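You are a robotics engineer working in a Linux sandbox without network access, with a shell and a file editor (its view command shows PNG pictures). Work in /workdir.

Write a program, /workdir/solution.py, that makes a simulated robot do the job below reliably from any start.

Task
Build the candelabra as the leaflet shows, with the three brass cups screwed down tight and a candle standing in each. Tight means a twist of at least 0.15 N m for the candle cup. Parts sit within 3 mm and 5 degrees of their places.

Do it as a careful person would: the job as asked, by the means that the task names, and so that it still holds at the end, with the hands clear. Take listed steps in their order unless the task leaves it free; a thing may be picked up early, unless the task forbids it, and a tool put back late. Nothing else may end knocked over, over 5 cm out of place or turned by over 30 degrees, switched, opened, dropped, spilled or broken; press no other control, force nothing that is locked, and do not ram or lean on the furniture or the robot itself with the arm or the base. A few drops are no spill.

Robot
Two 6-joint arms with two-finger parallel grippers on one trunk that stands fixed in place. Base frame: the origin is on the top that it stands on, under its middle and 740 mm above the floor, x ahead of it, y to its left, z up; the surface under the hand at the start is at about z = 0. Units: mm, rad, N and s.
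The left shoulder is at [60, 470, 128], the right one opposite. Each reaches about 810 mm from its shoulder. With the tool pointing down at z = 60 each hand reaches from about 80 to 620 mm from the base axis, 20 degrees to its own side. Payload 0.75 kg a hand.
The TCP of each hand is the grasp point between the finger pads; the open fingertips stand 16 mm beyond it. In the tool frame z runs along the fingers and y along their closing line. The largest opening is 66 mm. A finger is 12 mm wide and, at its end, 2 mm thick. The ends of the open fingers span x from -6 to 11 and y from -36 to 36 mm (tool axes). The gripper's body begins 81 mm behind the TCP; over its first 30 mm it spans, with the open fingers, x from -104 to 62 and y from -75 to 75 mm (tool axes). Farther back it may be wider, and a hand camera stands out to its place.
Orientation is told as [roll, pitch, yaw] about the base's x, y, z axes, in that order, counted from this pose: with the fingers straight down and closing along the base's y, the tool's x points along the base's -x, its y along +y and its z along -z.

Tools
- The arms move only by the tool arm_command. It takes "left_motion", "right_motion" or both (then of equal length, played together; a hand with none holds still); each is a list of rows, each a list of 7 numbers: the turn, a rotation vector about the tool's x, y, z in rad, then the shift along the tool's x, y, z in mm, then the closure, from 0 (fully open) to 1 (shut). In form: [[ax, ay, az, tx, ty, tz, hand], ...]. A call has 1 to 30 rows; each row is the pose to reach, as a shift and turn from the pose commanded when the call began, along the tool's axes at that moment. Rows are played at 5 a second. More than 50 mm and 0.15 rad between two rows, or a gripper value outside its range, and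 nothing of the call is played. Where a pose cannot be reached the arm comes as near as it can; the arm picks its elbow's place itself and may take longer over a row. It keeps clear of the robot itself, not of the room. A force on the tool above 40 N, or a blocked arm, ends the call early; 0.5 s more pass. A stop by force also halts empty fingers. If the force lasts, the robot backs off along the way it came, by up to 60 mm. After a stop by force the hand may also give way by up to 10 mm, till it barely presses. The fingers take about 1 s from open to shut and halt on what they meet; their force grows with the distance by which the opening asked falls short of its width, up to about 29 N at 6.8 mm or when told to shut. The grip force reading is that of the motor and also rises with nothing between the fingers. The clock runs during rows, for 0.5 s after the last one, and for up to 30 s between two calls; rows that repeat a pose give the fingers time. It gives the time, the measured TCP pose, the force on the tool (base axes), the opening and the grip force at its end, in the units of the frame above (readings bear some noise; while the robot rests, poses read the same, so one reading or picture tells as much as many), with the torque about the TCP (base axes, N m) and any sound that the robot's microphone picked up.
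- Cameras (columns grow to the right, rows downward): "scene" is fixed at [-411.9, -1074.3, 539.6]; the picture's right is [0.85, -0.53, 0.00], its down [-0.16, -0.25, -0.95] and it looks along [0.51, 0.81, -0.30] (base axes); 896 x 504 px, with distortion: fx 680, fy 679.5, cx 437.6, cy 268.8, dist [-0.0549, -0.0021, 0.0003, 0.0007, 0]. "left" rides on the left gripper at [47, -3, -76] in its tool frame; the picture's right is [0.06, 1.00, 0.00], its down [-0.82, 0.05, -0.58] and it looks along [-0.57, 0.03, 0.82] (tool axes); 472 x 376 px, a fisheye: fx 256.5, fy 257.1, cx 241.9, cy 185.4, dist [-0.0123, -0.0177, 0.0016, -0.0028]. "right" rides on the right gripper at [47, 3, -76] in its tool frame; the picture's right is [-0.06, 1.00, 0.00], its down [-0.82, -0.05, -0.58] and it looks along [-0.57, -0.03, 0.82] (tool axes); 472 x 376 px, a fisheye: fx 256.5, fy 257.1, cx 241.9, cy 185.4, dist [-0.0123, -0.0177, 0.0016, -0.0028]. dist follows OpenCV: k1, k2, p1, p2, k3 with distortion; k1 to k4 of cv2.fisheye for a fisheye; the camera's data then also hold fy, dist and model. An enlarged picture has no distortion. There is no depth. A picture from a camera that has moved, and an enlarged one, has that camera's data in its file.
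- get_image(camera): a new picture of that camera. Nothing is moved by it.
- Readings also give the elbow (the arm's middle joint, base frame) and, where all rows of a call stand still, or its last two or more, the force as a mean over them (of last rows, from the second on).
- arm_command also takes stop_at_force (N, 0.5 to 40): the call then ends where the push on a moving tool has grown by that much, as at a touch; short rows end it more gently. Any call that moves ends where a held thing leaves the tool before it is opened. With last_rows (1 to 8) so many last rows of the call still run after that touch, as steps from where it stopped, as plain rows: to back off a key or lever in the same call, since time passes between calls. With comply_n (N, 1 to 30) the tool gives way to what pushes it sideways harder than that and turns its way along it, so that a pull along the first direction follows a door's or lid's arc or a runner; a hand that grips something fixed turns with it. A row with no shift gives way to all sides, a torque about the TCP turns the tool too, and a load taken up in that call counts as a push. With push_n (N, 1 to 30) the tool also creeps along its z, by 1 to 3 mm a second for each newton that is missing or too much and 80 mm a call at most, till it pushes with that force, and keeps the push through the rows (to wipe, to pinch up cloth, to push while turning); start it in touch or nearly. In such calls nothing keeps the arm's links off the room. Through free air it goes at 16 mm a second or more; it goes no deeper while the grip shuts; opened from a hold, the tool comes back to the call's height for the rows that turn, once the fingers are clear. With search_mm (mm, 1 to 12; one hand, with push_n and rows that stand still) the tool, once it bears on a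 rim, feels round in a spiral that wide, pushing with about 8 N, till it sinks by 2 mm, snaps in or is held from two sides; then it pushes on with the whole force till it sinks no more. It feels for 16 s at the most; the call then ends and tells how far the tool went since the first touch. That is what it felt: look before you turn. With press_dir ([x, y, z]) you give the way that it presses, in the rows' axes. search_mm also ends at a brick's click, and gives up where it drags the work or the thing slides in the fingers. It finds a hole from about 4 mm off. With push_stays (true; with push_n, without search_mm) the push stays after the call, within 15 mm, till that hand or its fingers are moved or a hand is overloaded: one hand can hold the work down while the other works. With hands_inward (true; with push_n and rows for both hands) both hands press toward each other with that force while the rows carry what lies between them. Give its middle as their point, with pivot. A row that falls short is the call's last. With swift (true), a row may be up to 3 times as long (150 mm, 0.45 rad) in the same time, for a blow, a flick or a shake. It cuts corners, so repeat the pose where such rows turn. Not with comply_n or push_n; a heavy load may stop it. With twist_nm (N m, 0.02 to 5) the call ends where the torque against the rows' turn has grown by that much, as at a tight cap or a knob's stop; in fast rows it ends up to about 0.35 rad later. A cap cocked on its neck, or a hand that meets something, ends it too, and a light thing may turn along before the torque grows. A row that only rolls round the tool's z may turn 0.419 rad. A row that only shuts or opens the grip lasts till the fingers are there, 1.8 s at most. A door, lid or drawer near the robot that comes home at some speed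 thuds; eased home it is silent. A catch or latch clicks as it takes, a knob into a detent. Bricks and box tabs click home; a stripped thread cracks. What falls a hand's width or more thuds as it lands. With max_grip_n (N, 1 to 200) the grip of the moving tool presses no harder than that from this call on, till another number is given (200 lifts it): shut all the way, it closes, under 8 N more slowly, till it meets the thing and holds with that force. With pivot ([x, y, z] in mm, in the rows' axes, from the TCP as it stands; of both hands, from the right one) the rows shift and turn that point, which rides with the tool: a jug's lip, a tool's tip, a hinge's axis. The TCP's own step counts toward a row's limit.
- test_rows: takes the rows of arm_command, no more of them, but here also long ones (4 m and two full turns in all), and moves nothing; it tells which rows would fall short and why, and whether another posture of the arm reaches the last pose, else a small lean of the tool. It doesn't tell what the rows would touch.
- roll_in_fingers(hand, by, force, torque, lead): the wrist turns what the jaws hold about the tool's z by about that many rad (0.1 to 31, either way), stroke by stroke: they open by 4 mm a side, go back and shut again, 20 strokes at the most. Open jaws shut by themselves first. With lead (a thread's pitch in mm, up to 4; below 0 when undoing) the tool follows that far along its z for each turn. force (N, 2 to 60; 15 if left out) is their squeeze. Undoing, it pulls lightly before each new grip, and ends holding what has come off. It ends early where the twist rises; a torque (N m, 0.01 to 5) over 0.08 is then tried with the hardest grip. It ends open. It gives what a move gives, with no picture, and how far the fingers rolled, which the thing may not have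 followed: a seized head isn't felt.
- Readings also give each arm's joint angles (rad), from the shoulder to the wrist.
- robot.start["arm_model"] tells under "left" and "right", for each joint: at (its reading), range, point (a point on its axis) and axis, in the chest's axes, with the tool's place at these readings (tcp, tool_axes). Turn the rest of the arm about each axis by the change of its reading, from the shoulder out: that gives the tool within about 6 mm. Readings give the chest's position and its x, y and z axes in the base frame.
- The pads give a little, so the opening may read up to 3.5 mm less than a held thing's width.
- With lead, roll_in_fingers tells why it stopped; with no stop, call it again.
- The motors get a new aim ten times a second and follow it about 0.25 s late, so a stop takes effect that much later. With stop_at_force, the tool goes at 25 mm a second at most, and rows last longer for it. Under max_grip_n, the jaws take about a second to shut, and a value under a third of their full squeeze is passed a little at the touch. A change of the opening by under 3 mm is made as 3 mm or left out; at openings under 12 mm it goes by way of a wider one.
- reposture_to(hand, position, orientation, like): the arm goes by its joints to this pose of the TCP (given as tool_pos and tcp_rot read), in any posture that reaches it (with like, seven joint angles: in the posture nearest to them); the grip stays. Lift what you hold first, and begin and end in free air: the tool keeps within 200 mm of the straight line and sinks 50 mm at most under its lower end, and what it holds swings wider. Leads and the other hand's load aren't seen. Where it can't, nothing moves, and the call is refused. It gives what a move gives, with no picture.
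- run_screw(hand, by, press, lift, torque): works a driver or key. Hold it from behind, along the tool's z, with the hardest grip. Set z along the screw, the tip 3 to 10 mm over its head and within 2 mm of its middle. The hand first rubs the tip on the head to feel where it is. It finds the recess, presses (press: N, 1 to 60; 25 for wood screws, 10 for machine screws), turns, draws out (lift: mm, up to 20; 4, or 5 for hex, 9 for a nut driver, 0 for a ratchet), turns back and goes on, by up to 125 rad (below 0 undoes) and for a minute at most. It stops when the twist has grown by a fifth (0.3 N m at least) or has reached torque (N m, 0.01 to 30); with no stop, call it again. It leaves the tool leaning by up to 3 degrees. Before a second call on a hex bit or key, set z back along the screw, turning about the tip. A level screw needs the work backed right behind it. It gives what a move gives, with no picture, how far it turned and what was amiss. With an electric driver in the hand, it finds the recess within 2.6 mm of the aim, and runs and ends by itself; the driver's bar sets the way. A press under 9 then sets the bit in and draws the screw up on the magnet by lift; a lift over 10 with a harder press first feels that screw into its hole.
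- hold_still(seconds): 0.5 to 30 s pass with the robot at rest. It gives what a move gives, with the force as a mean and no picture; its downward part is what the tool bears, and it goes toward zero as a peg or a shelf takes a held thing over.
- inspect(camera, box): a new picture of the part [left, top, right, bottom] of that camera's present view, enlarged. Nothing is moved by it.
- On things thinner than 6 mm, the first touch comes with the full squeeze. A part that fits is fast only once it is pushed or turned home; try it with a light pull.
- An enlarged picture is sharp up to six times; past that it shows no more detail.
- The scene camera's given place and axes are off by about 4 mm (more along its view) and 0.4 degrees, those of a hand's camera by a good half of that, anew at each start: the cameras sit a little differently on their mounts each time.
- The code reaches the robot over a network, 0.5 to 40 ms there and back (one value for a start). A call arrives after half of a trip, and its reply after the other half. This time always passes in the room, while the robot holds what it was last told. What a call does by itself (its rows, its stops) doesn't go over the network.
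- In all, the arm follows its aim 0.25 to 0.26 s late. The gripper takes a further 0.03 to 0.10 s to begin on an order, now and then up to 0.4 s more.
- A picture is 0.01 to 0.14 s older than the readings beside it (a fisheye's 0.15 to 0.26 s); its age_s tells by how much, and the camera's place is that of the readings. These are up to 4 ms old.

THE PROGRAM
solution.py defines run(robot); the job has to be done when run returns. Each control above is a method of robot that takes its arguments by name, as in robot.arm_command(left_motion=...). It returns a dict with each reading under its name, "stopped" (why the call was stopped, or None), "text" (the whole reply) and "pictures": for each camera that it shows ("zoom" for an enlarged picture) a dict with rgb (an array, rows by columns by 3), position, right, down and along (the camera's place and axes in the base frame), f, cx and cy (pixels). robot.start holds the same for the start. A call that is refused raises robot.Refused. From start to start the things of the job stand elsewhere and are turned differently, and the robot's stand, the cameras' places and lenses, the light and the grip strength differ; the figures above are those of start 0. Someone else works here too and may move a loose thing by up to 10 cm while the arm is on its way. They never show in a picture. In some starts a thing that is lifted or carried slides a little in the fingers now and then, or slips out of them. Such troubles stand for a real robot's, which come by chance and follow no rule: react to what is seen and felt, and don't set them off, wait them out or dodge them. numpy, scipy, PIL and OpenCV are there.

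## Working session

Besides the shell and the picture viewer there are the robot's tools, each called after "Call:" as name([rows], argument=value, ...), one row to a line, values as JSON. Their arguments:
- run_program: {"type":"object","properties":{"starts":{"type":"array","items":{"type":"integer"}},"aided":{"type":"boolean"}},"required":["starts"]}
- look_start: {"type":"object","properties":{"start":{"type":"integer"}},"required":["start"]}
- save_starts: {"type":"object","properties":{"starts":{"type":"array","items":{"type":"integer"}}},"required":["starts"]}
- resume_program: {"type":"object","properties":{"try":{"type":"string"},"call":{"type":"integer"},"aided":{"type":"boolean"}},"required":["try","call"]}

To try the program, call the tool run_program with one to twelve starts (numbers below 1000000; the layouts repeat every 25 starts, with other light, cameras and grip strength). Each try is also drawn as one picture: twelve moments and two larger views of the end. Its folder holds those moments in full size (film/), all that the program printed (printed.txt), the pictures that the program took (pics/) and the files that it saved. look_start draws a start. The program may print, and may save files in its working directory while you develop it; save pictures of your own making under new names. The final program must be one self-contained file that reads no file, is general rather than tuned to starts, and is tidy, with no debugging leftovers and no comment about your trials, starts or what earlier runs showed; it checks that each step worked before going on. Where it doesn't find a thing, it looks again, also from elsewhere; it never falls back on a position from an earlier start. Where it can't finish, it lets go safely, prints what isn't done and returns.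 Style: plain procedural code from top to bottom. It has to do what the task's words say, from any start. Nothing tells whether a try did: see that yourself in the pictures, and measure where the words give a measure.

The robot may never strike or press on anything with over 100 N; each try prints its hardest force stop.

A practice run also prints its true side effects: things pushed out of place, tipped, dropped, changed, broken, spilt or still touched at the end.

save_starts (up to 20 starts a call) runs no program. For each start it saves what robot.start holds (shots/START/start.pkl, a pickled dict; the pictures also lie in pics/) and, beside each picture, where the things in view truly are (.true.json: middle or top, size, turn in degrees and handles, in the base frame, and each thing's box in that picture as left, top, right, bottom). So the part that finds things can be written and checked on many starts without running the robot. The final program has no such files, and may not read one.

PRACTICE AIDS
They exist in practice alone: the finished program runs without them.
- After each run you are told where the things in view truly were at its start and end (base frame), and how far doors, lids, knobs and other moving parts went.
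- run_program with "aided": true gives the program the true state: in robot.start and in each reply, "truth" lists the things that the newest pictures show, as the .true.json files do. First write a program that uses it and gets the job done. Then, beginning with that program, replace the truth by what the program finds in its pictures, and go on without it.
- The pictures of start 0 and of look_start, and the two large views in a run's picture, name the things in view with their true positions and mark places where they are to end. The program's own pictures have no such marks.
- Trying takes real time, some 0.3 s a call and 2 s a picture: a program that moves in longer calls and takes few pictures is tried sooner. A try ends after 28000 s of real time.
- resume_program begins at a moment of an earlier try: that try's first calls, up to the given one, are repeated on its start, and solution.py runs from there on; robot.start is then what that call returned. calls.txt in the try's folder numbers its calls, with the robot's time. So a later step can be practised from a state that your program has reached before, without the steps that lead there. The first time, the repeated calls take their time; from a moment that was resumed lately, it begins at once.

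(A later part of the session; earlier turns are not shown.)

```bash
cd /workdir && cat dev/p1.py dev/p2.py
```

```text
import time

import cv2
import numpy as np
from scipy.spatial.transform import Rotation

UP = np.array([0.0, 0.0, 1.0])

# ---------------------------------------------------------------- the kit's shapes

# Sections of the turned parts in mm. A row: radius, height, the line seen at that corner, the outline of
# the side that follows (0 none, 1 any contrast, 2 china on a warmer ground) and that side's colour
# (0 unseen, 1 brass, 2 china, 3 blue).
SECTIONS = {
    'foot': [(0, 0, 0, 0, 0), (62, 0, 1, 1, 1), (62, 6.3, 1, 1, 1), (59.9, 7.5, 2, 2, 2), (58.1, 12.5, 0, 2, 2),
             (55.7, 18, 0, 2, 2), (48.2, 23.4, 0, 2, 2), (40.1, 28.2, 0, 2, 2), (30, 31.8, 0, 2, 2),
             (18, 34, 0, 0, 2), (4, 34, 0, 0, 0), (0, 34, 0, 0, 0)],
    'rod': [(0, 34, 0, 0, 0), (4, 34, 1, 1, 0), (4, 153.4, 1, 0, 0), (3.95, 153.5, 0, 1, 0), (3.95, 163.4, 0, 1, 0),
            (3, 166, 1, 0, 0), (0, 166, 0, 0, 0)],
    'stem': [(4.8, 2, 0, 0, 0), (5.7, 0, 0, 0, 0), (17, 0, 1, 1, 2), (17, 4.1, 1, 1, 2), (13, 8, 0, 2, 2),
             (17.4, 13.3, 0, 2, 2), (22.2, 20.5, 0, 2, 2), (24.8, 27.2, 0, 2, 2), (26.1, 36, 0, 2, 2),
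             (24.8, 44.7, 0, 2, 2), (21.3, 51.9, 0, 2, 2), (16.3, 57.8, 0, 2, 2), (11.9, 62.2, 0, 1, 2),
             (11.9, 69.9, 0, 1, 2), (13.9, 72, 1, 1, 2), (14, 75, 1, 0, 2), (6, 75, 1, 0, 0), (4.8, 73, 0, 0, 0)],
    'collar': [(4.8, 2, 0, 0, 0), (5.5, 0, 0, 0, 0), (11, 0, 1, 1, 1), (14, 3, 1, 1, 1), (14, 11, 1, 1, 1),
               (11, 14, 1, 0, 1), (5.6, 14, 1, 0, 0), (4.8, 12, 0, 0, 0)],
    'hub': [(4.8, 2, 0, 0, 0), (5.5, 0, 0, 0, 0), (11, 0, 1, 1, 1), (13, 2, 1, 1, 1), (13, 28, 1, 1, 1),
            (11, 30, 1, 0, 1), (5.5, 30, 1, 0, 0), (4.6, 28.8, 1, 0, 0)],
    'stud': [(0, -12, 0, 0, 0), (5, -12, 1, 1, 1), (11, -4, 1, 1, 1), (11, 0, 1, 0, 1), (3.95, 0, 1, 1, 1),
             (3.95, 10.3, 0, 1, 1), (3, 13, 1, 0, 1), (0, 13, 0, 0, 0)],
    'tube': [(0, -5.5, 0, 0, 0), (4, -5.5, 0, 0, 0), (4, -5, 0, 0, 0), (4, -4.9, 0, 1, 1), (4, 4.9, 0, 0, 0),
             (4, 5.5, 0, 0, 0), (0, 5.5, 0, 0, 0)],
    'pan': [(4.6, 0, 0, 0, 0), (13.3, 0, 1, 1, 0), (13.9, 2.4, 0, 1, 0), (24.6, 5.8, 0, 1, 3), (26, 7.3, 0, 1, 3),
            (26, 13, 1, 0, 3), (24, 13, 1, 0, 3), (22.5, 8.4, 1, 0, 2), (13, 5.6, 0, 0, 2), (4.6, 5.4, 1, 0, 0)],
    'cup': [(3.4, 9, 0, 0, 0), (3.4, 0, 0, 0, 0), (8.5, 0, 1, 1, 1), (8.5, 2.5, 0, 1, 1), (7.6, 5, 0, 1, 1),
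            (7.6, 9, 0, 1, 1), (14, 13.4, 1, 1, 1), (14, 32, 0, 1, 1), (15, 33, 1, 1, 1), (15, 36, 1, 0, 1),
            (12.4, 36, 1, 0, 1), (10.7, 34, 1, 0, 1), (10.7, 15.2, 1, 0, 1), (0, 15, 0, 0, 0), (0, 9, 0, 0, 0)],
    'candle': [(0, 0, 0, 0, 0), (9.9, 0, 1, 1, 3), (10.5, 1.8, 0, 1, 3), (10.5, 117.7, 0, 1, 3), (8.1, 132.9, 0, 1, 3),
               (3, 140, 1, 0, 3), (0, 140, 0, 0, 0)],
    'peg': [(0, 0, 0, 0, 0), (3, 0, 1, 1, 0), (3, 8, 0, 1, 0), (2.1, 10, 1, 0, 0), (0, 10, 0, 0, 0)],
}
# The middle line of a branch of the brass arm (out from the hub, height), and the seats of its studs.
BRANCH = np.array([(13, 14.5), (24, 16.4), (33.3, 12.4), (41.9, 2), (49.8, -9.3), (58.6, -17.6), (67.7, -20.4),
                   (78.2, -17), (86.3, -9.5), (90, 1)])
STUDS = np.array([(90.0, 0, 14), (-90.0, 0, 14)])


def turn(vector):
    return Rotation.from_rotvec(vector).as_matrix()


def turn_of(matrix):
    return Rotation.from_matrix(matrix).as_rotvec()


def unit(v):
    return v / np.maximum(np.linalg.norm(v, axis=-1, keepdims=True), 1e-9)


def skew(v):
    return np.array([[0, -v[2], v[1]], [v[2], 0, -v[0]], [-v[1], v[0], 0]])


def make_shape(section):
    """A section with its sides' directions, and its solid both as a mask of 8 cells a mm and as a stack of discs."""
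    rows = np.array(section, float)
    low = rows[:, 1].min() - 1
    mask = np.zeros((int((rows[:, 1].max() + 2 - low) * 8), int((rows[:, 0].max() + 2) * 8)), np.uint8)
    cv2.fillPoly(mask, [np.int32(np.round((rows[:, :2] - [0, low]) * 128))], 1, shift=4)
    mask = cv2.erode(mask, np.ones((5, 5), np.uint8), borderType=cv2.BORDER_REPLICATE)
    side = np.roll(rows[:, :2], -1, 0) - rows[:, :2]
    slabs = [(max(r, r + dr), z, z + dz) for (r, z), (dr, dz) in zip(rows[:, :2], side) if dz > 0.9]
    return dict(rows=rows, side=side, normal=unit(side[:, ::-1] * [1, -1]), mask=mask > 0, low=low, slabs=slabs,
                middle=UP * (rows[:, 1].max() + rows[:, 1].min()) / 2,
                radius=np.hypot(rows[:, 0].max(), np.ptp(rows[:, 1]) / 2))


def make_parts(kind):
    """The turned shapes that a thing consists of, each with its place and axes in the thing."""
    if kind != 'arm':
        return [(make_shape(SECTIONS[name]), np.zeros(3), np.eye(3)) for name in ([kind, 'rod'] if kind == 'foot' else [kind])]
    hub, stud, tube = (make_shape(SECTIONS[name]) for name in ('hub', 'stud', 'tube'))
    parts = [(hub, np.zeros(3), np.eye(3))] + [(stud, seat, np.eye(3)) for seat in STUDS]
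    for sign in (1, -1):
        for (x, z), (dx, dz) in zip((BRANCH[1:] + BRANCH[:-1]) / 2, np.diff(BRANCH, axis=0)):
            parts.append((tube, np.array([sign * x, 0, z]), turn([0, np.arctan2(sign * dx, dz), 0])))
    return parts


PARTS = {kind: make_parts(kind) for kind in ('foot', 'stem', 'collar', 'arm', 'pan', 'cup', 'candle', 'peg')}


def underside(kind, axes):
    """How high over its origin the lowest point of a thing with these axes lies."""
    heights = []
    for shape, offset, turned in PARTS[kind]:
        up = (axes @ turned)[2, 2]
        heights.append((axes @ offset)[2] + (shape['rows'][:, :2] @ [-np.sqrt(max(0, 1 - up ** 2)), up]).min())
    return min(heights)


def hidden(shape, points, eye):
    """Which points the shape hides from the eye (all in the shape's frame)."""
    ray = unit(eye - points)
    near = ((shape['middle'] - points) * ray).sum(1)
    half = shape['radius'] ** 2 - ((shape['middle'] - points) ** 2).sum(1) + near ** 2
    result = np.zeros(len(points), bool)
    k = np.flatnonzero((half > 0) & (near > -shape['radius']))
    first = np.maximum(near[k] - np.sqrt(half[k]), 0.3)
    last = np.clip(near[k] + np.sqrt(half[k]), first, np.linalg.norm(eye - points[k], axis=1))
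    steps = first[:, None] + (last - first)[:, None] * np.linspace(0, 1, int(min(90, 3 * shape['radius'])))
    x, y, z = (points[k, i, None] + ray[k, i, None] * steps for i in range(3))
    mask = shape['mask']
    column = np.minimum((np.hypot(x, y) * 8 + 0.5).astype(int), mask.shape[1] - 1)
    row = np.clip(((z - shape['low']) * 8 + 0.5).astype(int), 0, mask.shape[0] - 1)
    result[k] = mask[row, column].any(1)
    return result


def outline(shape, eye, step):
    """Samples of a shape as the eye sees it. A row: point, tangent, outward normal, kind (1, 2: an edge; below 0: a colour)."""
    rows, side, normal = shape['rows'], shape['side'], shape['normal']
    far, bearing = np.hypot(eye[0], eye[1]), np.arctan2(eye[1], eye[0])
    found = []

    def add(i, part, angle, along_side, kind, outward):
        part, angle = np.broadcast_arrays(part, angle)
        c, s, one = np.cos(angle), np.sin(angle), np.ones(len(angle))
        r, z = (rows[i, :2] + side[i] * part[:, None]).T
        tangent = [side[i, 0] * c, side[i, 0] * s, side[i, 1] * one] if along_side else [-s, c, 0 * one]
        found.append(np.c_[r * c, r * s, z, *tangent, outward[0] * c, outward[0] * s, outward[1] * one, kind * one])

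    def facing(i, angle):
        return normal[i, 0] * (far * np.cos(angle - bearing) - rows[i, 0]) + normal[i, 1] * (eye[2] - rows[i, 1]) > 0

    for i, (r, z, line, edge, colour) in enumerate(rows):
        length = np.hypot(*side[i])
        if r > 0:
            count = int(max(12, 2 * np.pi * r / step))
            angle = bearing + (np.arange(count) + 0.5) * 2 * np.pi / count
            before, after = facing(i - 1, angle), facing(i, angle)
            kind = line or edge or rows[i - 1, 3]
            convex = normal[i - 1] @ side[i] < 0
            if kind:
                add(i, 0.0, angle[((before != after) & convex) | (before & after & (line > 0))], False, kind, normal[i - 1] + normal[i])
        if edge and abs(normal[i, 0]) > 1e-3 and length > 0.4 * step:
            cosine = (r - normal[i, 1] * (eye[2] - z) / normal[i, 0]) / max(far, 1e-6)
            count = max(1, round(length / step))
            for sign in (1, -1) if abs(cosine) < 1 else ():
                add(i, (np.arange(count) + 0.5) / count, bearing + sign * np.arccos(cosine), True, edge, normal[i])
        count = int(length * np.pi * (2 * r + side[i, 0]) / (3 * step) ** 2) if colour else 0
        if count:
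            part, angle = (np.arange(count) + 0.5) / count, np.arange(count) * 2.4
            front = facing(i, angle)
            add(i, part[front], angle[front], False, -colour, normal[i])
    return np.vstack(found)


# ---------------------------------------------------------------- the arms' geometry

SHOULDERS = {'left': np.array([60.0, 470, 128]), 'right': np.array([60.0, -470, 128])}
MIRRORS = {'left': np.array([-1, 1, 1, -1, 1, -1]), 'right': np.ones(6)}
ELBOW, FOREARM, WRIST = np.array([59.55, 0, 300]), 300.0, 199.72
LOWEST = np.array([-2.95, -1.75, 0.1, -2.95, -1.75, -2.95])
HIGHEST = np.array([2.95, 1.18, 2.9, 2.95, 2.14, 2.95])
DOWN = np.diag([-1.0, 1, -1])


def about_y(angle):
    c, s = np.cos(angle), np.sin(angle)
    return np.array([[c, 0, s], [0, 1, 0], [-s, 0, c]])


def about_z(angle):
    c, s = np.cos(angle), np.sin(angle)
    return np.array([[c, -s, 0], [s, c, 0], [0, 0, 1]])


def chain(side, q):
    """The tool's place and axes at joint angles q, and a point on each joint's axis and that axis."""
    upper = about_z(q[0]) @ about_y(q[1])
    fore = upper @ about_y(q[2])
    palm = fore @ about_z(q[3]) @ about_y(q[4])
    shoulder = SHOULDERS[side]
    elbow = shoulder + upper @ ELBOW
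    wrist = elbow + fore[:, 2] * FOREARM
    return (wrist + palm[:, 2] * WRIST, palm @ about_z(q[5]), np.array([shoulder, shoulder, elbow, wrist, wrist, wrist]),
            np.array([UP, upper[:, 1], fore[:, 1], fore[:, 2], palm[:, 1], palm[:, 2]]))


def solve(side, place, axes, near):
    """The joint angles for a tool pose, with the wrist bent as at near; None where it is out of reach."""
    wrist = place - WRIST * axes[:, 2] - SHOULDERS[side]
    upper, crank = np.linalg.norm(ELBOW), np.arctan2(ELBOW[0], ELBOW[2])
    cosine = (wrist @ wrist - upper ** 2 - FOREARM ** 2) / (2 * upper * FOREARM)
    if abs(cosine) > 1:
        return None
    bend = np.arccos(cosine)
    waist = np.arctan2(wrist[1], wrist[0])
    lift = np.arctan2(np.hypot(*wrist[:2]), wrist[2]) - np.arctan2(FOREARM * np.sin(bend), upper + FOREARM * cosine) - crank
    m = (about_z(waist) @ about_y(lift + bend + crank)).T @ axes
    both = [np.array([waist, lift, bend + crank, np.arctan2(s * m[1, 2], s * m[0, 2]), s * np.arccos(np.clip(m[2, 2], -1, 1)),
                      np.arctan2(s * m[2, 1], -s * m[2, 0])]) for s in (1, -1)]
    return min(both, key=lambda q: np.abs(q - near)[3:5].sum())


# ---------------------------------------------------------------- what the robot believes

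# One Kalman filter holds every uncertain quantity: for each hand its joints' offsets (fixed ones and
# ones that wander with the posture) and the shift of its base, and the pose of each camera and thing
# in the frame of whatever carries it (a hand, another thing or the table).
state = {}
hands = {}
things = []
WANDER = 0.0015


def enlist(entry, sigmas):
    size = len(state['cov'])
    state['cov'] = np.pad(state['cov'], (0, len(sigmas)))
    entry['at'] = slice(size, size + len(sigmas))
    state['cov'][entry['at'], entry['at']] = np.diag(np.square(sigmas))
    state['entries'].append(entry)
    return entry


def true_joints(hand, q):
    return q + hand['error'][:6] + hand['error'][6:12]


def lever(place, axes):
    """Maps a small shift and turn of a frame at place, given along axes, to a twist about the base's origin."""
    return np.block([[axes, skew(place) @ axes], [np.zeros((3, 3)), axes]])


def pose_of(frame):
    """A frame's place and axes in the base frame."""
    if frame is None:
        return np.zeros(3), np.eye(3)
    if 'joints' in frame:
        place, axes = chain(frame['side'], true_joints(frame, frame['joints']))[:2]
        return place + frame['error'][12:], axes
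    place, axes = pose_of(frame['on'])
    return place + axes @ frame['place'], axes @ frame['axes']


def slopes_of(frame):
    """How a frame's pose depends on the filter's quantities."""
    if frame is None:
        return np.zeros((6, len(state['cov'])))
    if 'joints' in frame:
        points, axes = chain(frame['side'], true_joints(frame, frame['joints']))[2:]
        twists = np.r_[np.cross(points + frame['error'][12:], axes).T, axes.T]
        slopes = slopes_of(None)
        slopes[:, frame['at']] = np.c_[twists, twists, np.eye(6, 3)]
        return slopes
    slopes = slopes_of(frame['on'])
    slopes[:, frame['at']] += lever(pose_of(frame)[0], pose_of(frame['on'])[1])
    return slopes


def relative(frame, other, point=np.zeros(3)):
    """A point of frame and frame's axes as seen from other, with their slopes."""
    (place, axes), (origin, view) = pose_of(frame), pose_of(other)
    place = place + axes @ point
    slopes = np.linalg.solve(lever(place, view), slopes_of(frame) - slopes_of(other))
    return view.T @ (place - origin), view.T @ axes, slopes


def amend(change):
    for entry in state['entries']:
        step = change[entry['at']]
        if 'joints' in entry:
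            entry['error'] = entry['error'] + step
        else:
            entry['place'], entry['axes'] = entry['place'] + step[:3], turn(step[3:]) @ entry['axes']


def learn(frame, other, point, place, axes, weights, extra=0.0):
    """Takes in that frame's point and axes were found at place and axes as seen from other; weights whiten that."""
    total, carry = np.zeros(len(state['cov'])), np.eye(len(state['cov']))
    for _ in range(3):
        now, now_axes, slopes = relative(frame, other, point)
        slopes = weights @ slopes @ carry
        miss = weights @ np.r_[place - now, turn_of(axes @ now_axes.T)] + extra + slopes @ total
        spread = state['cov'] @ slopes.T
        gain = np.linalg.solve(slopes @ spread + np.eye(len(weights)), spread.T).T
        amend(gain @ miss - total)
        total = gain @ miss
        for at in (entry['at'].start for entry in state['entries'] if entry.get('on', entry) is None):
            carry[at:at + 3, at + 3:at + 6] = -skew(total[at:at + 3])
    cov = carry @ (state['cov'] - gain @ spread.T) @ carry.T
    state['cov'] = (cov + cov.T) / 2


def loosen(thing, sigmas, axes=np.eye(3), about=None):
    """Allows for an unseen shift and turn of a thing, along axes and about a point in the frame of what carries it."""
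    spread = lever(np.zeros(3) if about is None else about - thing['place'], axes) * sigmas
    state['cov'][thing['at'], thing['at']] += spread @ spread.T


def settle(thing, on, place, axes, sigmas):
    """Says anew where a thing is, forgetting what was known of it."""
    thing.update(on=on, place=np.array(place, float), axes=axes)
    state['cov'][thing['at']] = 0
    state['cov'][:, thing['at']] = 0
    loosen(thing, sigmas)


def hand_over(thing, on):
    """From now on the thing moves with another carrier."""
    place, axes, slopes = relative(thing, on)
    change = np.eye(len(state['cov']))
    change[thing['at']] = slopes
    state['cov'] = change @ state['cov'] @ change.T
    thing.update(on=on, place=place, axes=axes)


def new_thing(kind):
    return enlist(dict(kind=kind, on=None, place=np.zeros(3), axes=np.eye(3), sunk=-99, fitted=False, astray=False), [1.0] * 6)


def known(thing):
    return any(other is thing for other in things)


def forget(thing):
    things[:] = [other for other in things if other is not thing]


def part_of(frame, whole):
    return frame is not None and (frame is whole or part_of(frame.get('on'), whole))


def note_joints(hand, q):
    keep = np.exp(-np.linalg.norm(q - hand['joints']) / 0.6 - 0.003)
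    wander = np.arange(hand['at'].start + 6, hand['at'].start + 12)
    state['cov'][wander] *= keep
    state['cov'][:, wander] *= keep
    state['cov'][wander, wander] += WANDER ** 2 * (1 - keep ** 2)
    hand['error'][6:12] *= keep
    hand['joints'] = q


def read_pose(reply, side):
    return np.array(reply[side + '_tool_pos']), Rotation.from_euler('xyz', reply[side + '_tcp_rot']).as_matrix() @ DOWN


def read_joints(reply, side):
    return np.array(reply[side + '_joint angles'])[[0, 1, 3, 4, 5, 6]] * MIRRORS[side]


def camera_axes(picture):
    return np.array([picture['right'], picture['down'], picture['along']], float).T


def white_balance(rgb):
    """The factors that give the table's wood its usual colour."""
    red, green, blue = rgb.reshape(-1, 3).T.astype(float)
    wood = (red > 70) & (red < 245) & (blue < 0.75 * red)
    return np.array([1, 0.725, 0.47]) / [np.median(part[wood] / red[wood]) for part in (red, green, blue)]


def begin(robot):
    state.clear()
    state.update(robot=robot, cov=np.zeros((0, 0)), entries=[], fixtures=[])
    things.clear()
    for side in SHOULDERS:
        place, axes = read_pose(robot.start, side)
        picture = robot.start['pictures'][side]
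        hand = hands[side] = dict(side=side, joints=read_joints(robot.start, side), error=np.zeros(15), lens=picture,
                                  mount=(axes.T @ (picture['position'] - place), axes.T @ camera_axes(picture)),
                                  tint=white_balance(picture['rgb']), aim=(place + 6 * UP, axes), closure=0.0,
                                  gap=robot.start[side + '_finger_gap'], reply=robot.start)
        enlist(hand, [0.018, 0.012, 0.015, 0.08, 0.03, 0.05] + [WANDER] * 6 + [4.0, 4.0, 2.5])
        hand['camera'] = enlist(dict(on=hand, place=hand['mount'][0], axes=hand['mount'][1]), [1.8] * 3 + [0.004] * 3)
```

```bash
cd /workdir && cat dev/p3.py
```

```text
# ---------------------------------------------------------------- seeing

def pixels(picture, points):
    return points[..., :2] / np.maximum(points[..., 2:], 1.0) * picture['f'] + [picture['cx'] - 0.25, picture['cy'] - 0.25]


def prepare(hand, picture):
    """Adds to a picture its colours, the robot's own dark parts and a copy in which a change of material outweighs a shadow."""
    rgb = cv2.GaussianBlur(picture['rgb'].astype(np.float32), (0, 0), 0.8) * hand['tint'].astype(np.float32)
    lit = rgb[::4, ::4, 1]
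    rgb *= 115 / np.clip(np.percentile(lit[lit >= min(55, lit.max())], 50), 80, 160)
    red, green, blue = np.moveaxis(rgb + 4, 2, 0)
    cold = blue / green
    dark = (red < 80) & (cold > 0.7) & (cold < 1.15) & (blue < 1.1 * red)
    dark = cv2.morphologyEx(dark.astype(np.uint8), cv2.MORPH_OPEN, np.ones((9, 9), np.uint8))
    picture['clear'] = cv2.dilate(dark, np.ones((7, 7), np.uint8)) == 0
    gleam = np.minimum((green - 140) / 25, (0.9 - cold) / 0.05)
    picture['colours'] = np.clip(np.dstack([np.maximum((0.64 - cold) / 0.07, gleam), (cold - 0.75) / 0.1, (cold - 0.95) / 0.1]), 0, 1)
    picture['plain'] = rgb @ np.array([[0.3, 0.5, 0.1], [-0.8, 0, 1.45], [-0.8, 1.1, 0]], np.float32).T
    picture['fields'] = {}
    return picture


def take_picture(hand, points):
    """An enlarged picture of some points (in the camera's frame), or None where they are out of view."""
    lens = hand['lens']
    aside = np.linalg.norm(points[:, :2], axis=1, keepdims=True)
    at = unit(points[:, :2]) * np.arctan2(aside, points[:, 2:]) * lens['f'] + [lens['cx'], lens['cy']]
    size = np.array(lens['rgb'].shape[1::-1])
    low, high = np.clip(at.min(0), 0, size), np.clip(at.max(0), 0, size)
    if (high - low).min() < 15:
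        return None
    time.sleep(max(0.0, state.pop('unsettled', 0.0)))
    picture = state['robot'].inspect(camera=hand['side'], box=[*map(float, low), *map(float, high)])['pictures']['zoom']
    axes = camera_axes(picture) @ hand['mount'][1].T
    q = solve(hand['side'], picture['position'] - axes @ hand['mount'][0], axes, hand['joints'])
    if q is not None and np.abs(q - hand['joints']).max() < 0.05:
        note_joints(hand, q)
    return prepare(hand, picture)


def field(picture, blur):
    """Edge directions and colours of a picture, blurred, with a rim of zeros."""
    fields = picture['fields']
    if not fields:
        gx, gy = (cv2.Sobel(picture['plain'], -1, dx, 1 - dx) / 8 for dx in (1, 0))
        twice = (gx * gx - gy * gy).sum(2) + 2j * (gx * gy).sum(2)
        strength = np.sqrt(np.abs(twice)) + 1e-6
        twice /= strength ** 2
        clear = np.clip((strength - 1.5) / 6, 0, 1)
        china = gx[..., 1] + 1j * gy[..., 1]
        china *= np.clip((np.abs(china) - 5) / 10, 0, 1) / (np.abs(china) + 1e-6)
        waves = [clear * twice, clear * twice ** 2, china]
        layers = np.dstack([part(wave) for wave in waves for part in (np.real, np.imag)] + [picture['colours']])
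        fields[0] = np.pad(layers * picture['clear'][..., None], ((1, 1), (1, 1), (0, 0))).astype(np.float32)
    if blur not in fields:
        fields[blur] = cv2.GaussianBlur(fields[0], (0, 0), blur)
        fields[blur][..., :6] *= max(1.0, blur / 1.5) ** 0.7
        fields[blur][[0, -1]] = fields[blur][:, [0, -1]] = 0
    return fields[blur]


def sample(picture, thing, place, axes, others=()):
    """The visible samples of a thing at a pose in the camera's frame: points, normals in the picture and kinds."""
    own = [(shape, place + axes @ offset, axes @ turned) for shape, offset, turned in PARTS[thing['kind']]]
    half = np.array(picture['clear'].shape[::-1]) / 2
    rows = []
    for shape, origin, turned in own:
        found = outline(shape, -turned.T @ origin, max(0.5, 5 * np.linalg.norm(origin + turned @ shape['middle']) / picture['f']))
        found[:, :9] = (found[:, :9].reshape(-1, 3) @ turned.T).reshape(-1, 9)
        found[:, :3] += origin
        rows.append(found)
    rows = np.vstack(rows)
    rows = rows[((rows[:, :3] - place) @ axes[:, 2] > thing['sunk']) & (rows[:, 2] > 15)
                & (np.abs(pixels(picture, rows[:, :3]) - half) < 1.4 * half).all(1)]
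    for shape, origin, turned in own:
        rows = rows[~hidden(shape, (rows[:, :3] - origin) @ turned, -turned.T @ origin)]
    for shape, origin, turned in others:
        behind = np.where((rows[:, 9:] == 2) & (shape['rows'][:, 4] == 2).any(), 3, 1)
        rows = rows[~hidden(shape, (rows[:, :3] * behind - origin) @ turned, -turned.T @ origin)]
    at = pixels(picture, rows[:, :3])
    normal = unit(pixels(picture, rows[:, :3] + 0.01 * unit(rows[:, 3:6])) - at)[:, ::-1] * [-1, 1]
    outward = pixels(picture, rows[:, :3] + 0.01 * rows[:, 6:9]) - at
    return rows[:, :3], normal * np.where((outward * normal).sum(1) < 0, -1, 1)[:, None], rows[:, 9].astype(int)


def in_view(picture, at, margin=4):
    inside = ((at >= margin) & (at < np.array(picture['clear'].shape[::-1]) - margin - 1)).all(-1)
    index = np.where(inside[..., None], at + 0.5, 0).astype(int)
    return inside & picture['clear'][index[..., 1], index[..., 0]], index


def search(picture, samples, cov, finest, count, budget, apart=0):
    """The best shifts of some samples within three sigmas of cov (so far apart across the view), and their scores."""
    points, normal, kind = samples
    edges, colours = np.flatnonzero(kind > 0), np.flatnonzero(kind < 0)
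    chosen = np.r_[edges[::len(edges) // 130 + 1], colours[::len(colours) // 30 + 1]]
    points, kind, wave = points[chosen], kind[chosen], normal[chosen] @ [1, 1j]
    waves = [0.7 * wave ** 2 * (kind == 1), 0.3 * wave ** 4 * (kind == 1), -wave * (kind == 2)]
    weights = np.c_[np.array([part(w) for w in waves for part in (np.real, np.imag)]).T / max(1, (kind > 0).sum()),
                    0.4 * (kind[:, None] == [-1, -2, -3]) / max(1, (kind < 0).sum())].astype(np.float32)
    middle = points.mean(0)
    scale = picture['f'] / middle[2]
    ray = unit(middle)
    extent = np.linalg.norm(np.cross(points - middle, ray), axis=1).mean()
    stretch = np.eye(3) + np.outer(ray, ray) * (np.linalg.norm(middle) / max(extent, 3.0) - 1)
    squeeze = np.linalg.inv(stretch)
    spreads, directions = np.linalg.eigh(squeeze @ cov @ squeeze.T)
    ranges, basis = 3 * np.sqrt(np.maximum(spreads, 1e-6)), stretch @ directions
    step = max(finest, 1.5 / scale)
    while np.prod(2 * np.round(ranges / step) + 1) > budget:
        step *= 1.15

    def scores(shifts):
        layers = field(picture, 2 ** max(0, round(2 * np.log2(0.6 * step * scale)) / 2))
        index = np.clip(pixels(picture, points + (shifts @ basis.T)[..., None, :]) + 1.5, 0, np.array(layers.shape[1::-1]) - 1).astype(int)
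        return np.einsum('...pk,pk->...', layers[index[..., 1], index[..., 0]], weights)

    grid = np.stack(np.meshgrid(*[np.arange(-n, n + 1) for n in np.round(ranges / step)]), -1).reshape(-1, 3) * step
    value, best = scores(grid), []
    while len(best) < 3 * count and value.max() > -9:
        best.append(grid[value.argmax()])
        away = grid - best[-1]
        value[(np.abs(away).max(1) < 1.5 * step) | (np.linalg.norm(np.cross(away @ basis.T, ray), axis=1) < apart)] = -9
    best, around = np.array(best), np.stack(np.meshgrid(*[[-1, 0, 1]] * 3), -1).reshape(-1, 3)
    while step > 1.4 * max(finest, 1.2 / scale):
        step /= 1.6
        tries = np.clip(best[:, None] + around * step, -1.3 * ranges, 1.3 * ranges)
        best = tries[np.arange(len(best)), scores(tries).argmax(1)]
    value, found = scores(best), []
    for k in np.argsort(-value):
        if all(np.abs(best[k] - best[j]).max() > step for j in found):
            found.append(k)
    return best[found[:count]] @ basis.T, value[found[:count]]


def find_edges(picture, at, normal, kind, reach):
    """For each sample, how far along its normal the likeliest edge lies and how clear that edge is."""
    offsets = np.arange(-np.ceil(reach) - 2, np.ceil(reach) + 3)
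    tangent = normal[:, ::-1] * [-1, 1]
    strips = [cv2.remap(picture['plain'], ((at + side * tangent)[:, None] + normal[:, None] * offsets[:, None]).astype(np.float32),
                        None, cv2.INTER_LINEAR, borderMode=cv2.BORDER_REPLICATE) for side in (-1.5, 0, 1.5)]
    mean = sum(strips) / 3
    across, along = (mean[:, :-2] - mean[:, 2:]) / 2, (strips[2] - strips[0])[:, 2:-2] / 3
    china = (kind == 2)[:, None]
    slope = np.where(china, np.maximum(across[..., 1] - 2, 0), np.linalg.norm(across, axis=2))
    askew = np.where(china, np.abs(along[..., 1]) / 2, np.linalg.norm(along, axis=2))
    middle = slope[:, 1:-1]
    peak = (middle >= slope[:, :-2]) & (middle > slope[:, 2:])
    offset = offsets[2:-2] + peak * 0.5 * (slope[:, :-2] - slope[:, 2:]) / np.minimum(slope[:, :-2] - 2 * middle + slope[:, 2:], -1e-6)
    clear = peak * np.clip((middle - 1) / 4, 0, 1) * np.clip(1.3 - 2 * askew / np.maximum(middle, 1e-3), 0, 1)
    best = (clear * (1 + 0.15 * np.log1p(middle)) * np.exp(-0.5 * (offset / (0.6 * reach)) ** 2)).argmax(1)
    each = np.arange(len(at))
    return offset[each, best], clear[each, best]


def fit(picture, samples, centre, move, prior, reaches):
    """Refines the shift and turn (about centre) that lays samples on the picture's edges."""
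    points, normal, kind = samples
    tolerance = max(1.0, 0.22 * picture['f'] / max(centre[2], 40))
    for reach in reaches:
        moved = (points - centre) @ turn(move[3:]).T + centre + move[:3]
        at = pixels(picture, moved)
        seen, index = in_view(picture, at)
        use = seen & (kind > 0)
        if use.sum() < 25:
            return None
        q, n = moved[use], normal[use]
        offset, clear = find_edges(picture, at[use], n, kind[use], reach * tolerance)
        slopes = picture['f'] / q[:, 2:] * np.c_[n, -(n * q[:, :2]).sum(1) / q[:, 2]]
        slopes = np.c_[slopes, np.cross(q - centre - move[:3], slopes)]
        step, sigma = np.zeros(6), 0.25 * reach * tolerance
        for _ in range(4):
            weight = clear / (1 + ((offset - slopes @ step) / sigma) ** 2) ** 2 / sigma ** 2 * min(0.15, 25 / use.sum())
            information, pull = slopes.T @ (slopes * weight[:, None]), slopes.T @ (weight * offset)
            step = np.linalg.solve(information + prior, pull - prior @ move)
        move = np.r_[move[:3] + step[:3], turn_of(turn(step[3:]) @ turn(move[3:]))]
    hits = np.exp(-((offset - slopes @ step) / (1.1 * tolerance)) ** 4) * np.clip(clear * 4, 0, 1)
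    tinted = seen & (kind < 0)
    colour = (picture['colours'][index[tinted, 1], index[tinted, 0], -kind[tinted] - 1].sum() + 2) / (tinted.sum() + 3)
    quality = hits.sum() / (use.sum() + 8) * min(1.0, 0.25 + colour * 1.4)
    return dict(move=move, information=information, pull=pull - information @ step, quality=quality,
                share=use.sum() / (kind > 0).sum(), surprise=move @ prior @ move, hits=hits, at=at[use])


def solids(frame, which):
    """The turned shapes of some things, as seen from a frame."""
    origin, view = pose_of(frame)
    found = []
    for thing in which:
        place, axes = pose_of(thing)
        found += [(shape, view.T @ (place + axes @ offset - origin), view.T @ axes @ turned) for shape, offset, turned in PARTS[thing['kind']]]
    return found


def middle_of(thing):
    return PARTS[thing['kind']][0][0]['middle']


def first_guesses(picture, samples, centre, cov, extent):
    """Likely shifts and turns of some samples about centre, and how rough they are in mm."""
    spreads, turns = np.linalg.eigh(cov[3:, 3:])
    along = cov[:, 3:] @ turns[:, -1] / spreads[-1]
    count = min(6, int(np.sqrt(spreads[-1]) * extent))
    step = 2.5 * np.sqrt(spreads[-1]) / (count + 0.5)
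    rest = cov - np.outer(along, along) * (spreads[-1] - (step / 2) ** 2) * (count > 0)
    wobble = 0.4 * extent * np.sqrt(np.linalg.eigvalsh(rest[3:, 3:])[-2:].mean())
    guesses = []
    for k in range(-count, count + 1):
        move = along * k * step
        turned = (samples[0] - centre) @ turn(move[3:]).T + centre + move[:3]
        shifts, scores = search(picture, (turned, *samples[1:]), rest[:3, :3] + 0.5 * np.eye(3), wobble, 2 if count else 4, 2500 if count else 5000)
        guesses += [(score - 0.02 * (k / (count + 0.5)) ** 2, move + rest[:, :3] @ np.linalg.solve(rest[:3, :3], shift))
                    for shift, score in zip(shifts, scores)]
    return [move for _, move in sorted(guesses, key=lambda guess: -guess[0])[:4 + count // 2]], wobble


def match(hand, picture, thing, point):
    """The best fit of a thing in a picture of one of its points, near where it is believed to be."""
    centre, axes, slopes = relative(thing, hand['camera'], point)
    if thing['kind'] != 'arm':
        slopes[3:] -= np.outer(axes[:, 2], axes[:, 2] @ slopes[3:])
    cov = slopes @ state['cov'] @ slopes.T + np.diag([0.3] * 3 + [0.003] * 3) ** 2
    others = solids(hand['camera'], [other for other in things if other is not thing])
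    samples = sample(picture, thing, centre - axes @ point, axes, others if np.trace(cov[:3, :3]) < 15 ** 2 else ())
    if (samples[2] > 0).sum() < 25:
        return None
    extent = np.sqrt(((samples[0] - centre) ** 2).sum(1).mean())
    moves, wobble = first_guesses(picture, samples, centre, cov, extent)
    prior, wide = np.linalg.inv(cov * 2), np.clip(3 * wobble * picture['f'] / max(centre[2], 40), 4, 14)

    def best_of(fits):
        return max(filter(None, fits), key=lambda f: f['quality'] * min(1, 0.6 + f['share']) - 0.003 * f['surprise'], default=None)

    def resample(move):
        turned = turn(move[3:]) @ axes
        points, normal, kind = sample(picture, thing, centre + move[:3] - turned @ point, turned, others)
        return (points - centre - move[:3]) @ turn(move[3:]) + centre, normal, kind

    best = best_of([fit(picture, resample(move) if np.linalg.norm(move * [1, 1, 1, 80, 80, 80]) > 5 else samples, centre, move, prior,
                        (wide, 0.7 * wide, 4, 3, 2)) for move in moves])
    if best is None:
        return None
    samples = resample(best['move'])
    depth = np.r_[unit(centre), 0, 0, 0] * 1.5 * centre[2] * np.linalg.norm(centre) / picture['f'] / extent
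    best = best_of([fit(picture, samples, centre, best['move'] + k * depth, prior, (3, 2.5, 2, 2)) for k in (0, -1, 1, -2, 2)])
    if best is not None:
        best.update(point=point, place=centre + best['move'][:3], axes=turn(best['move'][3:]) @ axes)
    return best


def accept(hand, thing, found):
    """Takes a fit into the filter, with an allowance for the errors that all its edges share."""
    values, vectors = np.linalg.eigh(found['information'])
    values = np.maximum(values, 1e-9)
    weights = np.sqrt(values)[:, None] * vectors.T
    ray, far = unit(found['place']), np.linalg.norm(found['place'])
    bias, radius = 0.05 + 0.0004 * far, PARTS[thing['kind']][0][0]['rows'][:, 0].max()
    shared = np.diag([bias] * 3 + [0.002] * 3) ** 2
    shared[:3, :3] += np.outer(ray, ray) * (far * max(0.004, bias / radius)) ** 2
    whiten = np.linalg.inv(np.linalg.cholesky(np.eye(6) + weights @ shared @ weights.T))
    learn(thing, hand['camera'], found['point'], found['place'], found['axes'], whiten @ weights,
          whiten @ (vectors.T @ found['pull'] / np.sqrt(values)))


def picture_of(hand, thing, point, reach):
    centre, axes, slopes = relative(thing, hand['camera'], point)
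    margin = 5 + 3 * np.sqrt(np.linalg.eigvalsh((slopes @ state['cov'] @ slopes.T)[:3, :3]))[1]
    corners = np.r_[np.eye(3), -np.eye(3)]
    points = [origin + turned[:, 2] * z + corners * (r + margin) for shape, origin, turned in solids(hand['camera'], [thing])
              for r, *ends in shape['slabs'] for z in ends]
    return take_picture(hand, centre + corners * (reach + margin) if reach else np.vstack(points)) if centre[2] > 20 else None


def see(hand, thing, point=None, reach=0, learning=True):
    """Looks at a thing, or at what lies within reach of one of its points; gives how well it fits there, or 0."""
    point = middle_of(thing) if point is None else point
    picture = picture_of(hand, thing, point, reach)
    found = picture and match(hand, picture, thing, point)
    good = bool(found) and found['quality'] > 0.47 and found['surprise'] < 25
    trace('see', hand, thing, picture, found, good)  #DEV
    if good and learning:
        accept(hand, thing, found)
    return found['quality'] if good else 0
```

```bash
cd /workdir && cat dev/p4.py
```

```text
# ---------------------------------------------------------------- room to move

def disc(origin, axis, radius, low, high):
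    return [*origin, *axis, radius, low, high]


def rod_between(start, end, radius):
    return disc(start, unit(end - start), radius, -radius / 2, np.linalg.norm(end - start) + radius / 2)


def discs_of(frame, which):
    return [disc(origin, axes[:, 2], *slab) for shape, origin, axes in solids(frame, which) for slab in shape['slabs']]


def hand_balls(gap):
    """Balls (x, y, z, radius) that fill the gripper, in the tool's frame."""
    balls = [(54, 0, -86, 14), (0, 0, -125, 36), (0, 0, -165, 36), (0, 0, -200, 36)]
    balls += [(x, y, z, 24) for x, z in ((-55, -128), (-90, -120)) for y in (-14, 14)]
    balls += [(x, y, -92, 15) for x in (-16, 14) for y in range(-62, 63, 31)]
    for sign in (1, -1):
        for z in (15, 11, 6, 0, -7, -15, -25, -37, -52):
            radius, wide = 1 + (15 - z) * 0.19, 6 + (15 - z) * 0.33
            balls += [(x * (wide - radius), sign * (gap / 2 + radius), z, radius) for x in (-1, 0, 1)]
    return np.array(balls, float)


# The robot's own guard keeps the gripper's rails and camera this far from the arm's base.
GUARDED = np.array([(x, y, -92, 49) for x in (-16, 14) for y in (-62, 62)] + [(54, 0, -86, 22)], float)


def carried(hand):
    return [thing for thing in things if thing['on'] is hand]


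def load_balls(hand):
    """Balls that cover what the hand holds, in the tool's frame."""
    balls = []
    for shape, origin, axes in solids(hand, carried(hand)):
        for radius, low, high in shape['slabs']:
            size = min(radius, 5.0)
            for z in np.arange(low + min(size, (high - low) / 2), high, 12):
                for angle in np.arange(0, 6.2, np.pi / 4 if radius > 5 else 7):
                    balls.append((*origin + axes @ [(radius - size) * np.cos(angle), (radius - size) * np.sin(angle), z], size))
    return np.array(balls).reshape(-1, 4)


def base_discs(hand):
    return [disc(SHOULDERS[hand['side']], UP, 80, -128, -35), disc(SHOULDERS[hand['side']], UP, 55, -40, 40)]


def surroundings(hand, skip=()):
    """Everything that a hand must keep off, as discs."""
    discs = [disc(np.zeros(3), UP, 2000, -50, 0), disc(np.zeros(3), UP, 55, 0, 500), *state['fixtures']]
    discs += discs_of(None, [thing for thing in things if thing['on'] is not hand and not any(thing is s for s in skip)])
    for other in hands.values():
        place, axes, points, _ = chain(other['side'], other['joints'])
        discs += base_discs(other)
        if other is not hand:
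            discs += [rod_between(points[0], points[2], 55), rod_between(points[2], points[3], 40),
                      disc(place, axes[:, 2], 62, -78, 16), disc(place, axes[:, 2], 80, -235, -78),
                      disc(place - 75 * axes[:, 0], axes[:, 2], 45, -152, -98)]
    return np.array(discs)


def gaps(balls, discs):
    offset = balls[:, None, :3] - discs[:, :3]
    height = np.einsum('bdk,dk->bd', offset, discs[:, 3:6])
    aside = np.sqrt(np.maximum(np.einsum('bdk,bdk->bd', offset, offset) - height ** 2, 0)) - discs[:, 6]
    above = np.maximum(discs[:, 7] - height, height - discs[:, 8])
    return (np.hypot(np.maximum(aside, 0), np.maximum(above, 0)) + np.minimum(np.maximum(aside, above), 0)).min(1) - balls[:, 3]


def clearance(hand, q, balls, discs):
    """The room left round a hand (with these balls) and its forearm, at joint readings q."""
    place, axes, points, _ = chain(hand['side'], true_joints(hand, q))
    placed = np.c_[balls[:, :3] @ axes.T + place + hand['error'][12:], balls[:, 3]]
    forearm = np.c_[np.linspace(points[2], points[3], 7), np.full(7, 34)]
    read_place, read_axes = chain(hand['side'], q)[:2]
    guarded = np.c_[GUARDED[:, :3] @ read_axes.T + read_place, GUARDED[:, 3]]
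    return min(gaps(np.r_[placed, forearm], discs).min(), gaps(placed, np.array([rod_between(points[0], points[2], 45)])).min(),
               gaps(guarded, np.array(base_discs(hand))).min())


def joints_for(hand, place, axes, near=None):
    """The joint readings at which the tool truly has this pose, or None."""
    error = true_joints(hand, 0)
    q = solve(hand['side'], place - hand['error'][12:], axes, np.array([0, 0, 0, 0, 1.5, 0]) if near is None else near + error)
    return None if q is None or (q - error < LOWEST).any() or (q - error > HIGHEST).any() else q - error


def strain(q):
    """How awkward a posture is: stretched out, folded up, or with a straight or wound-up wrist."""
    if q is None:
        return np.inf
    return ((max(0, 1.0 - q[2]) * 3) ** 2 + (max(0, q[2] - 2.4) * 4) ** 2 + (max(0, 0.7 - q[4]) * 3) ** 2
            + (max(0, q[4] - 1.9) * 4) ** 2 + (q[3] / 1.2) ** 2 + (max(0, abs(q[5]) - 2) * 1.5) ** 2)


# ---------------------------------------------------------------- moving

DEAD_BAND = np.array([1.2, 1.5, 2, 1.5, 1.5, 4]) * 1e-3
STICKING = np.array([0, 0, 2, 6, 6, 6]) * 1e-3


class Stuck(Exception):
    """A step can't be finished as planned."""


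def take_reply(reply):
    for side, hand in hands.items():
        q = read_joints(reply, side)
        finer = solve(side, *read_pose(reply, side), q)
        note_joints(hand, q if finer is None or np.abs(finer - q).max() > 0.004 else finer)
        hand.update(reply=reply, gap=reply[side + '_finger_gap'])
    state['unsettled'] = 0.45


def reset_aim(hand):
    hand['aim'] = read_pose(hand['reply'], hand['side'])


def send(hand, poses, **options):
    """Plays commanded poses, and tells whether all were played."""
    for first in range(0, len(poses), 20):
        place, axes = hand['aim']
        part = poses[first:first + 20]
        rows = [[*map(float, turn_of(axes.T @ a)), *map(float, axes.T @ (p - place)), float(hand['closure'])] for p, a in part]
        reply = state['robot'].arm_command(**{hand['side'] + '_motion': rows}, **options)
        take_reply(reply)
        hand['aim'] = part[-1]
        trace('sent', hand, reply)  #DEV
        played = not reply['stopped'] and reply['text'].startswith('t:')
        if not played:
            reset_aim(hand)
        for thing in carried(hand):
            if hand['gap'] < 0.5 * GRIPS[thing['kind']][0] or 'left the tool' in str(reply['stopped']):
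                hand_over(thing, None)
                thing['astray'] = True
                raise Stuck('the %s slipped out of the fingers' % thing['kind'])
        if not played:
            return False
    return True


def lag(side, q):
    """By how much each joint's command has to lead it for the arm's weight, and by how much more or less for friction."""
    _, axes, points, joint_axes = chain(side, q)
    levers = (np.cross(points[3] + axes @ [-20, 0, 100] - points, -UP) * joint_axes).sum(1)
    return -levers * [0, 4.4e-5, 3.6e-5, 7e-5, 3e-5, 0], np.array([2.2, 0.03 * max(levers[1], 200), 5, 2.5, 2.5, 2.5]) * 1e-3


def follow(hand, path, pace, touching=False, **options):
    """Moves through joint readings at pace mm a row, leading each joint by its lag."""
    side, before = hand['side'], hand['joints']
    start = solve(side, *hand['aim'], before)
    commands, last, way = [before if start is None else start], before, np.zeros(6)
    for q in path:
        moves = np.abs(q - last) > DEAD_BAND
        way, last = np.where(moves, np.sign(q - last), way), np.where(moves, q, last)
        sag, friction = lag(side, last)
        commands.append(last + sag + friction * way)
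    fine = np.vstack([np.linspace(a, b, 1 + int(np.abs(b - a).max() / 0.03), endpoint=False) for a, b in zip(commands, commands[1:])] + commands[-1:])
    poses = [chain(side, q)[:2] for q in fine]
    way_along = np.cumsum([0] + [max(np.linalg.norm(b[0] - a[0]), 330 * np.linalg.norm(turn_of(a[1].T @ b[1])), 1e-6) for a, b in zip(poses, poses[1:])])
    stops = [0.0]
    while stops[-1] < way_along[-1]:
        stops.append(stops[-1] + min(pace, 6 + stops[-1], max(min(pace, 4), 0.55 * (way_along[-1] - stops[-1]))))
    done = send(hand, [chain(side, [np.interp(s, way_along, column) for column in fine.T])[:2] for s in stops[1:]], **options)
    if done and not touching:
        lead = commands[-1] - hand['joints']
        slid = np.abs(hand['joints'] - before) > 0.004
        stuck = friction + STICKING
        expected = np.where(slid & (way != 0), 0.4 * lead + 0.6 * (sag + friction * way), np.clip(lead, sag - stuck, sag + stuck))
        hand['aim'] = chain(side, hand['joints'] + expected)[:2]
    trace('follow', hand, path[-1], commands[-1], way, touching)  #DEV
    return done


def slopes_at(hand, point):
    """How a point that rides on the tool moves with each joint."""
    points, axes = chain(hand['side'], true_joints(hand, hand['joints']))[2:]
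    return np.cross(axes, point - hand['error'][12:] - points).T


def nudge(hand, point, shift, counted, joints, **options):
    """Shifts such a point along the counted axes with only some joints; their friction holds the others."""
    q = hand['joints'].copy()
    q[joints] += np.linalg.lstsq(slopes_at(hand, point)[np.ix_(counted, joints)], shift[counted], rcond=None)[0]
    return follow(hand, [q], 4, **options)


def straight(hand, start, end, near):
    """Joint readings along a straight line between two tool poses, or None."""
    swing = turn_of(end[1] @ start[1].T)
    count = 1 + int(max(np.linalg.norm(end[0] - start[0]) / 8, np.linalg.norm(swing) / 0.05))
    path = [near]
    for part in np.arange(1, count + 1) / count:
        path.append(joints_for(hand, start[0] + (end[0] - start[0]) * part, turn(swing * part) @ start[1], path[-1]))
        if path[-1] is None or np.abs(path[-1] - path[-2]).max() > 0.5:
            return None
    return path[1:]


def glide(hand, place, axes, pace=15, **options):
    path = straight(hand, pose_of(hand), (place, axes), hand['joints'])
    if path is None:
        raise Stuck('a pose is out of reach')
    return follow(hand, path, pace, **options)


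def rise(hand, height, pace=20, **options):
    """Goes straight up, as far as the arm reaches."""
    place, axes = pose_of(hand)
    for part in (1, 0.75, 0.5, 0.25):
        path = straight(hand, (place, axes), (place + UP * height * part, axes), hand['joints'])
        if path is not None and path[-1][2] > 0.4:
            return follow(hand, path, pace, **options)
    return False


def travel(hand, goal):
    """Goes to joint readings by a way that keeps clear of everything."""
    if goal is None:
        raise Stuck('a pose is out of reach')
    balls, discs, start = np.r_[hand_balls(hand['gap']), load_balls(hand)], surroundings(hand), hand['joints']
    ends = [(chain(hand['side'], q)[0], clearance(hand, q, balls, discs)) for q in (start, goal)]

    def length(a, b):
        return np.linalg.norm((b - a) * [500, 450, 350, 200, 200, 100])

    def free(a, b):
        for part in sorted(np.linspace(0, 1, 3 + int(length(a, b) / 18))[1:], key=lambda p: abs(p - 0.5)):
            q = a + (b - a) * part
            place = chain(hand['side'], q)[0]
            if clearance(hand, q, balls, discs) < min(28, *[room - 2 + 0.12 * np.linalg.norm(place - end) for end, room in ends]):
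                return False
        return True

    def raised(q, height):
        place, axes = chain(hand['side'], true_joints(hand, q))[:2]
        higher = joints_for(hand, place + hand['error'][12:] + UP * height, axes, q)
        return q if higher is None else higher

    random = np.random.default_rng(0)
    ways = [[]] + [[raised(start, a), raised(goal, b)] for a in (0, 40, 90, 150, 220) for b in (0, 40, 90, 150, 220)]
    for _ in range(150):
        middle = start + (goal - start) * random.random() + random.normal(size=6) * [0.2, 0.35, 0.3, 0.2, 0.3, 0.2] - [0, 0.2, 0, 0, 0, 0]
        ways.append([raised(start, random.choice([0, 40, 100])), np.clip(middle, LOWEST, HIGHEST), raised(goal, random.choice([0, 40, 100]))])
    for way in sorted(ways, key=lambda w: sum(map(length, [start] + w, w + [goal]))):
        if all(map(free, [start] + way, way + [goal])):
            if not follow(hand, way + [goal], 30 if carried(hand) else 40) and hand['reply']['stopped']:
                raise Stuck('the way was blocked')
            return True
    raise Stuck('there is no free way')


def set_fingers(hand, gap, **options):
    hand['closure'] = float(np.clip(1 - gap / 66, 0, 1))
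    send(hand, [hand['aim']] * 3, **options)


def leaning(heading, tilt, roll=0.0):
    """Tool axes that point down, leaned by tilt toward a heading."""
    return about_z(heading) @ about_y(-tilt) @ DOWN @ about_z(roll)


def go_and_view(hand, point, distance, floor=0, wish=(0.0, 0.0, 0.0)):
    """Brings the hand's camera to where it sees a point, with the tool above a floor and near a wished heading, tilt and roll."""
    balls, discs = np.r_[hand_balls(hand['gap']), load_balls(hand)], surroundings(hand)
    sight = hand['camera']['axes'] @ [0, -0.34, 0.94]
    outward = np.arctan2(*(point - SHOULDERS[hand['side']])[1::-1])
    options = []
    for aside in np.arange(-1.8, 1.9, 0.3):
        for tilt in np.arange(-0.45, 1.25, 0.15):
            for far in (1, 1.25, 1.5):
                axes = leaning(outward + aside, tilt, wish[2])
                place = point - axes @ (sight * distance * far + hand['camera']['place'])
                q = joints_for(hand, place, axes)
                if q is not None and place[2] > floor:
                    options.append((strain(q) + 1.5 * (aside - wish[0]) ** 2 + 3 * (tilt - wish[1]) ** 2 + 4 * (far - 1), q))
    for _, q in sorted(options, key=lambda option: option[0])[:150]:
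        if clearance(hand, q, balls, discs) > 30:
            return travel(hand, q)
    return False


def park(hand):
    side = np.sign(SHOULDERS[hand['side']][1])
    travel(hand, joints_for(hand, np.array([270, 400 * side, 330]), leaning(-0.3 * side, 0.2)))


def other_hand(hand):
    return hands['right' if hand['side'] == 'left' else 'left']
```

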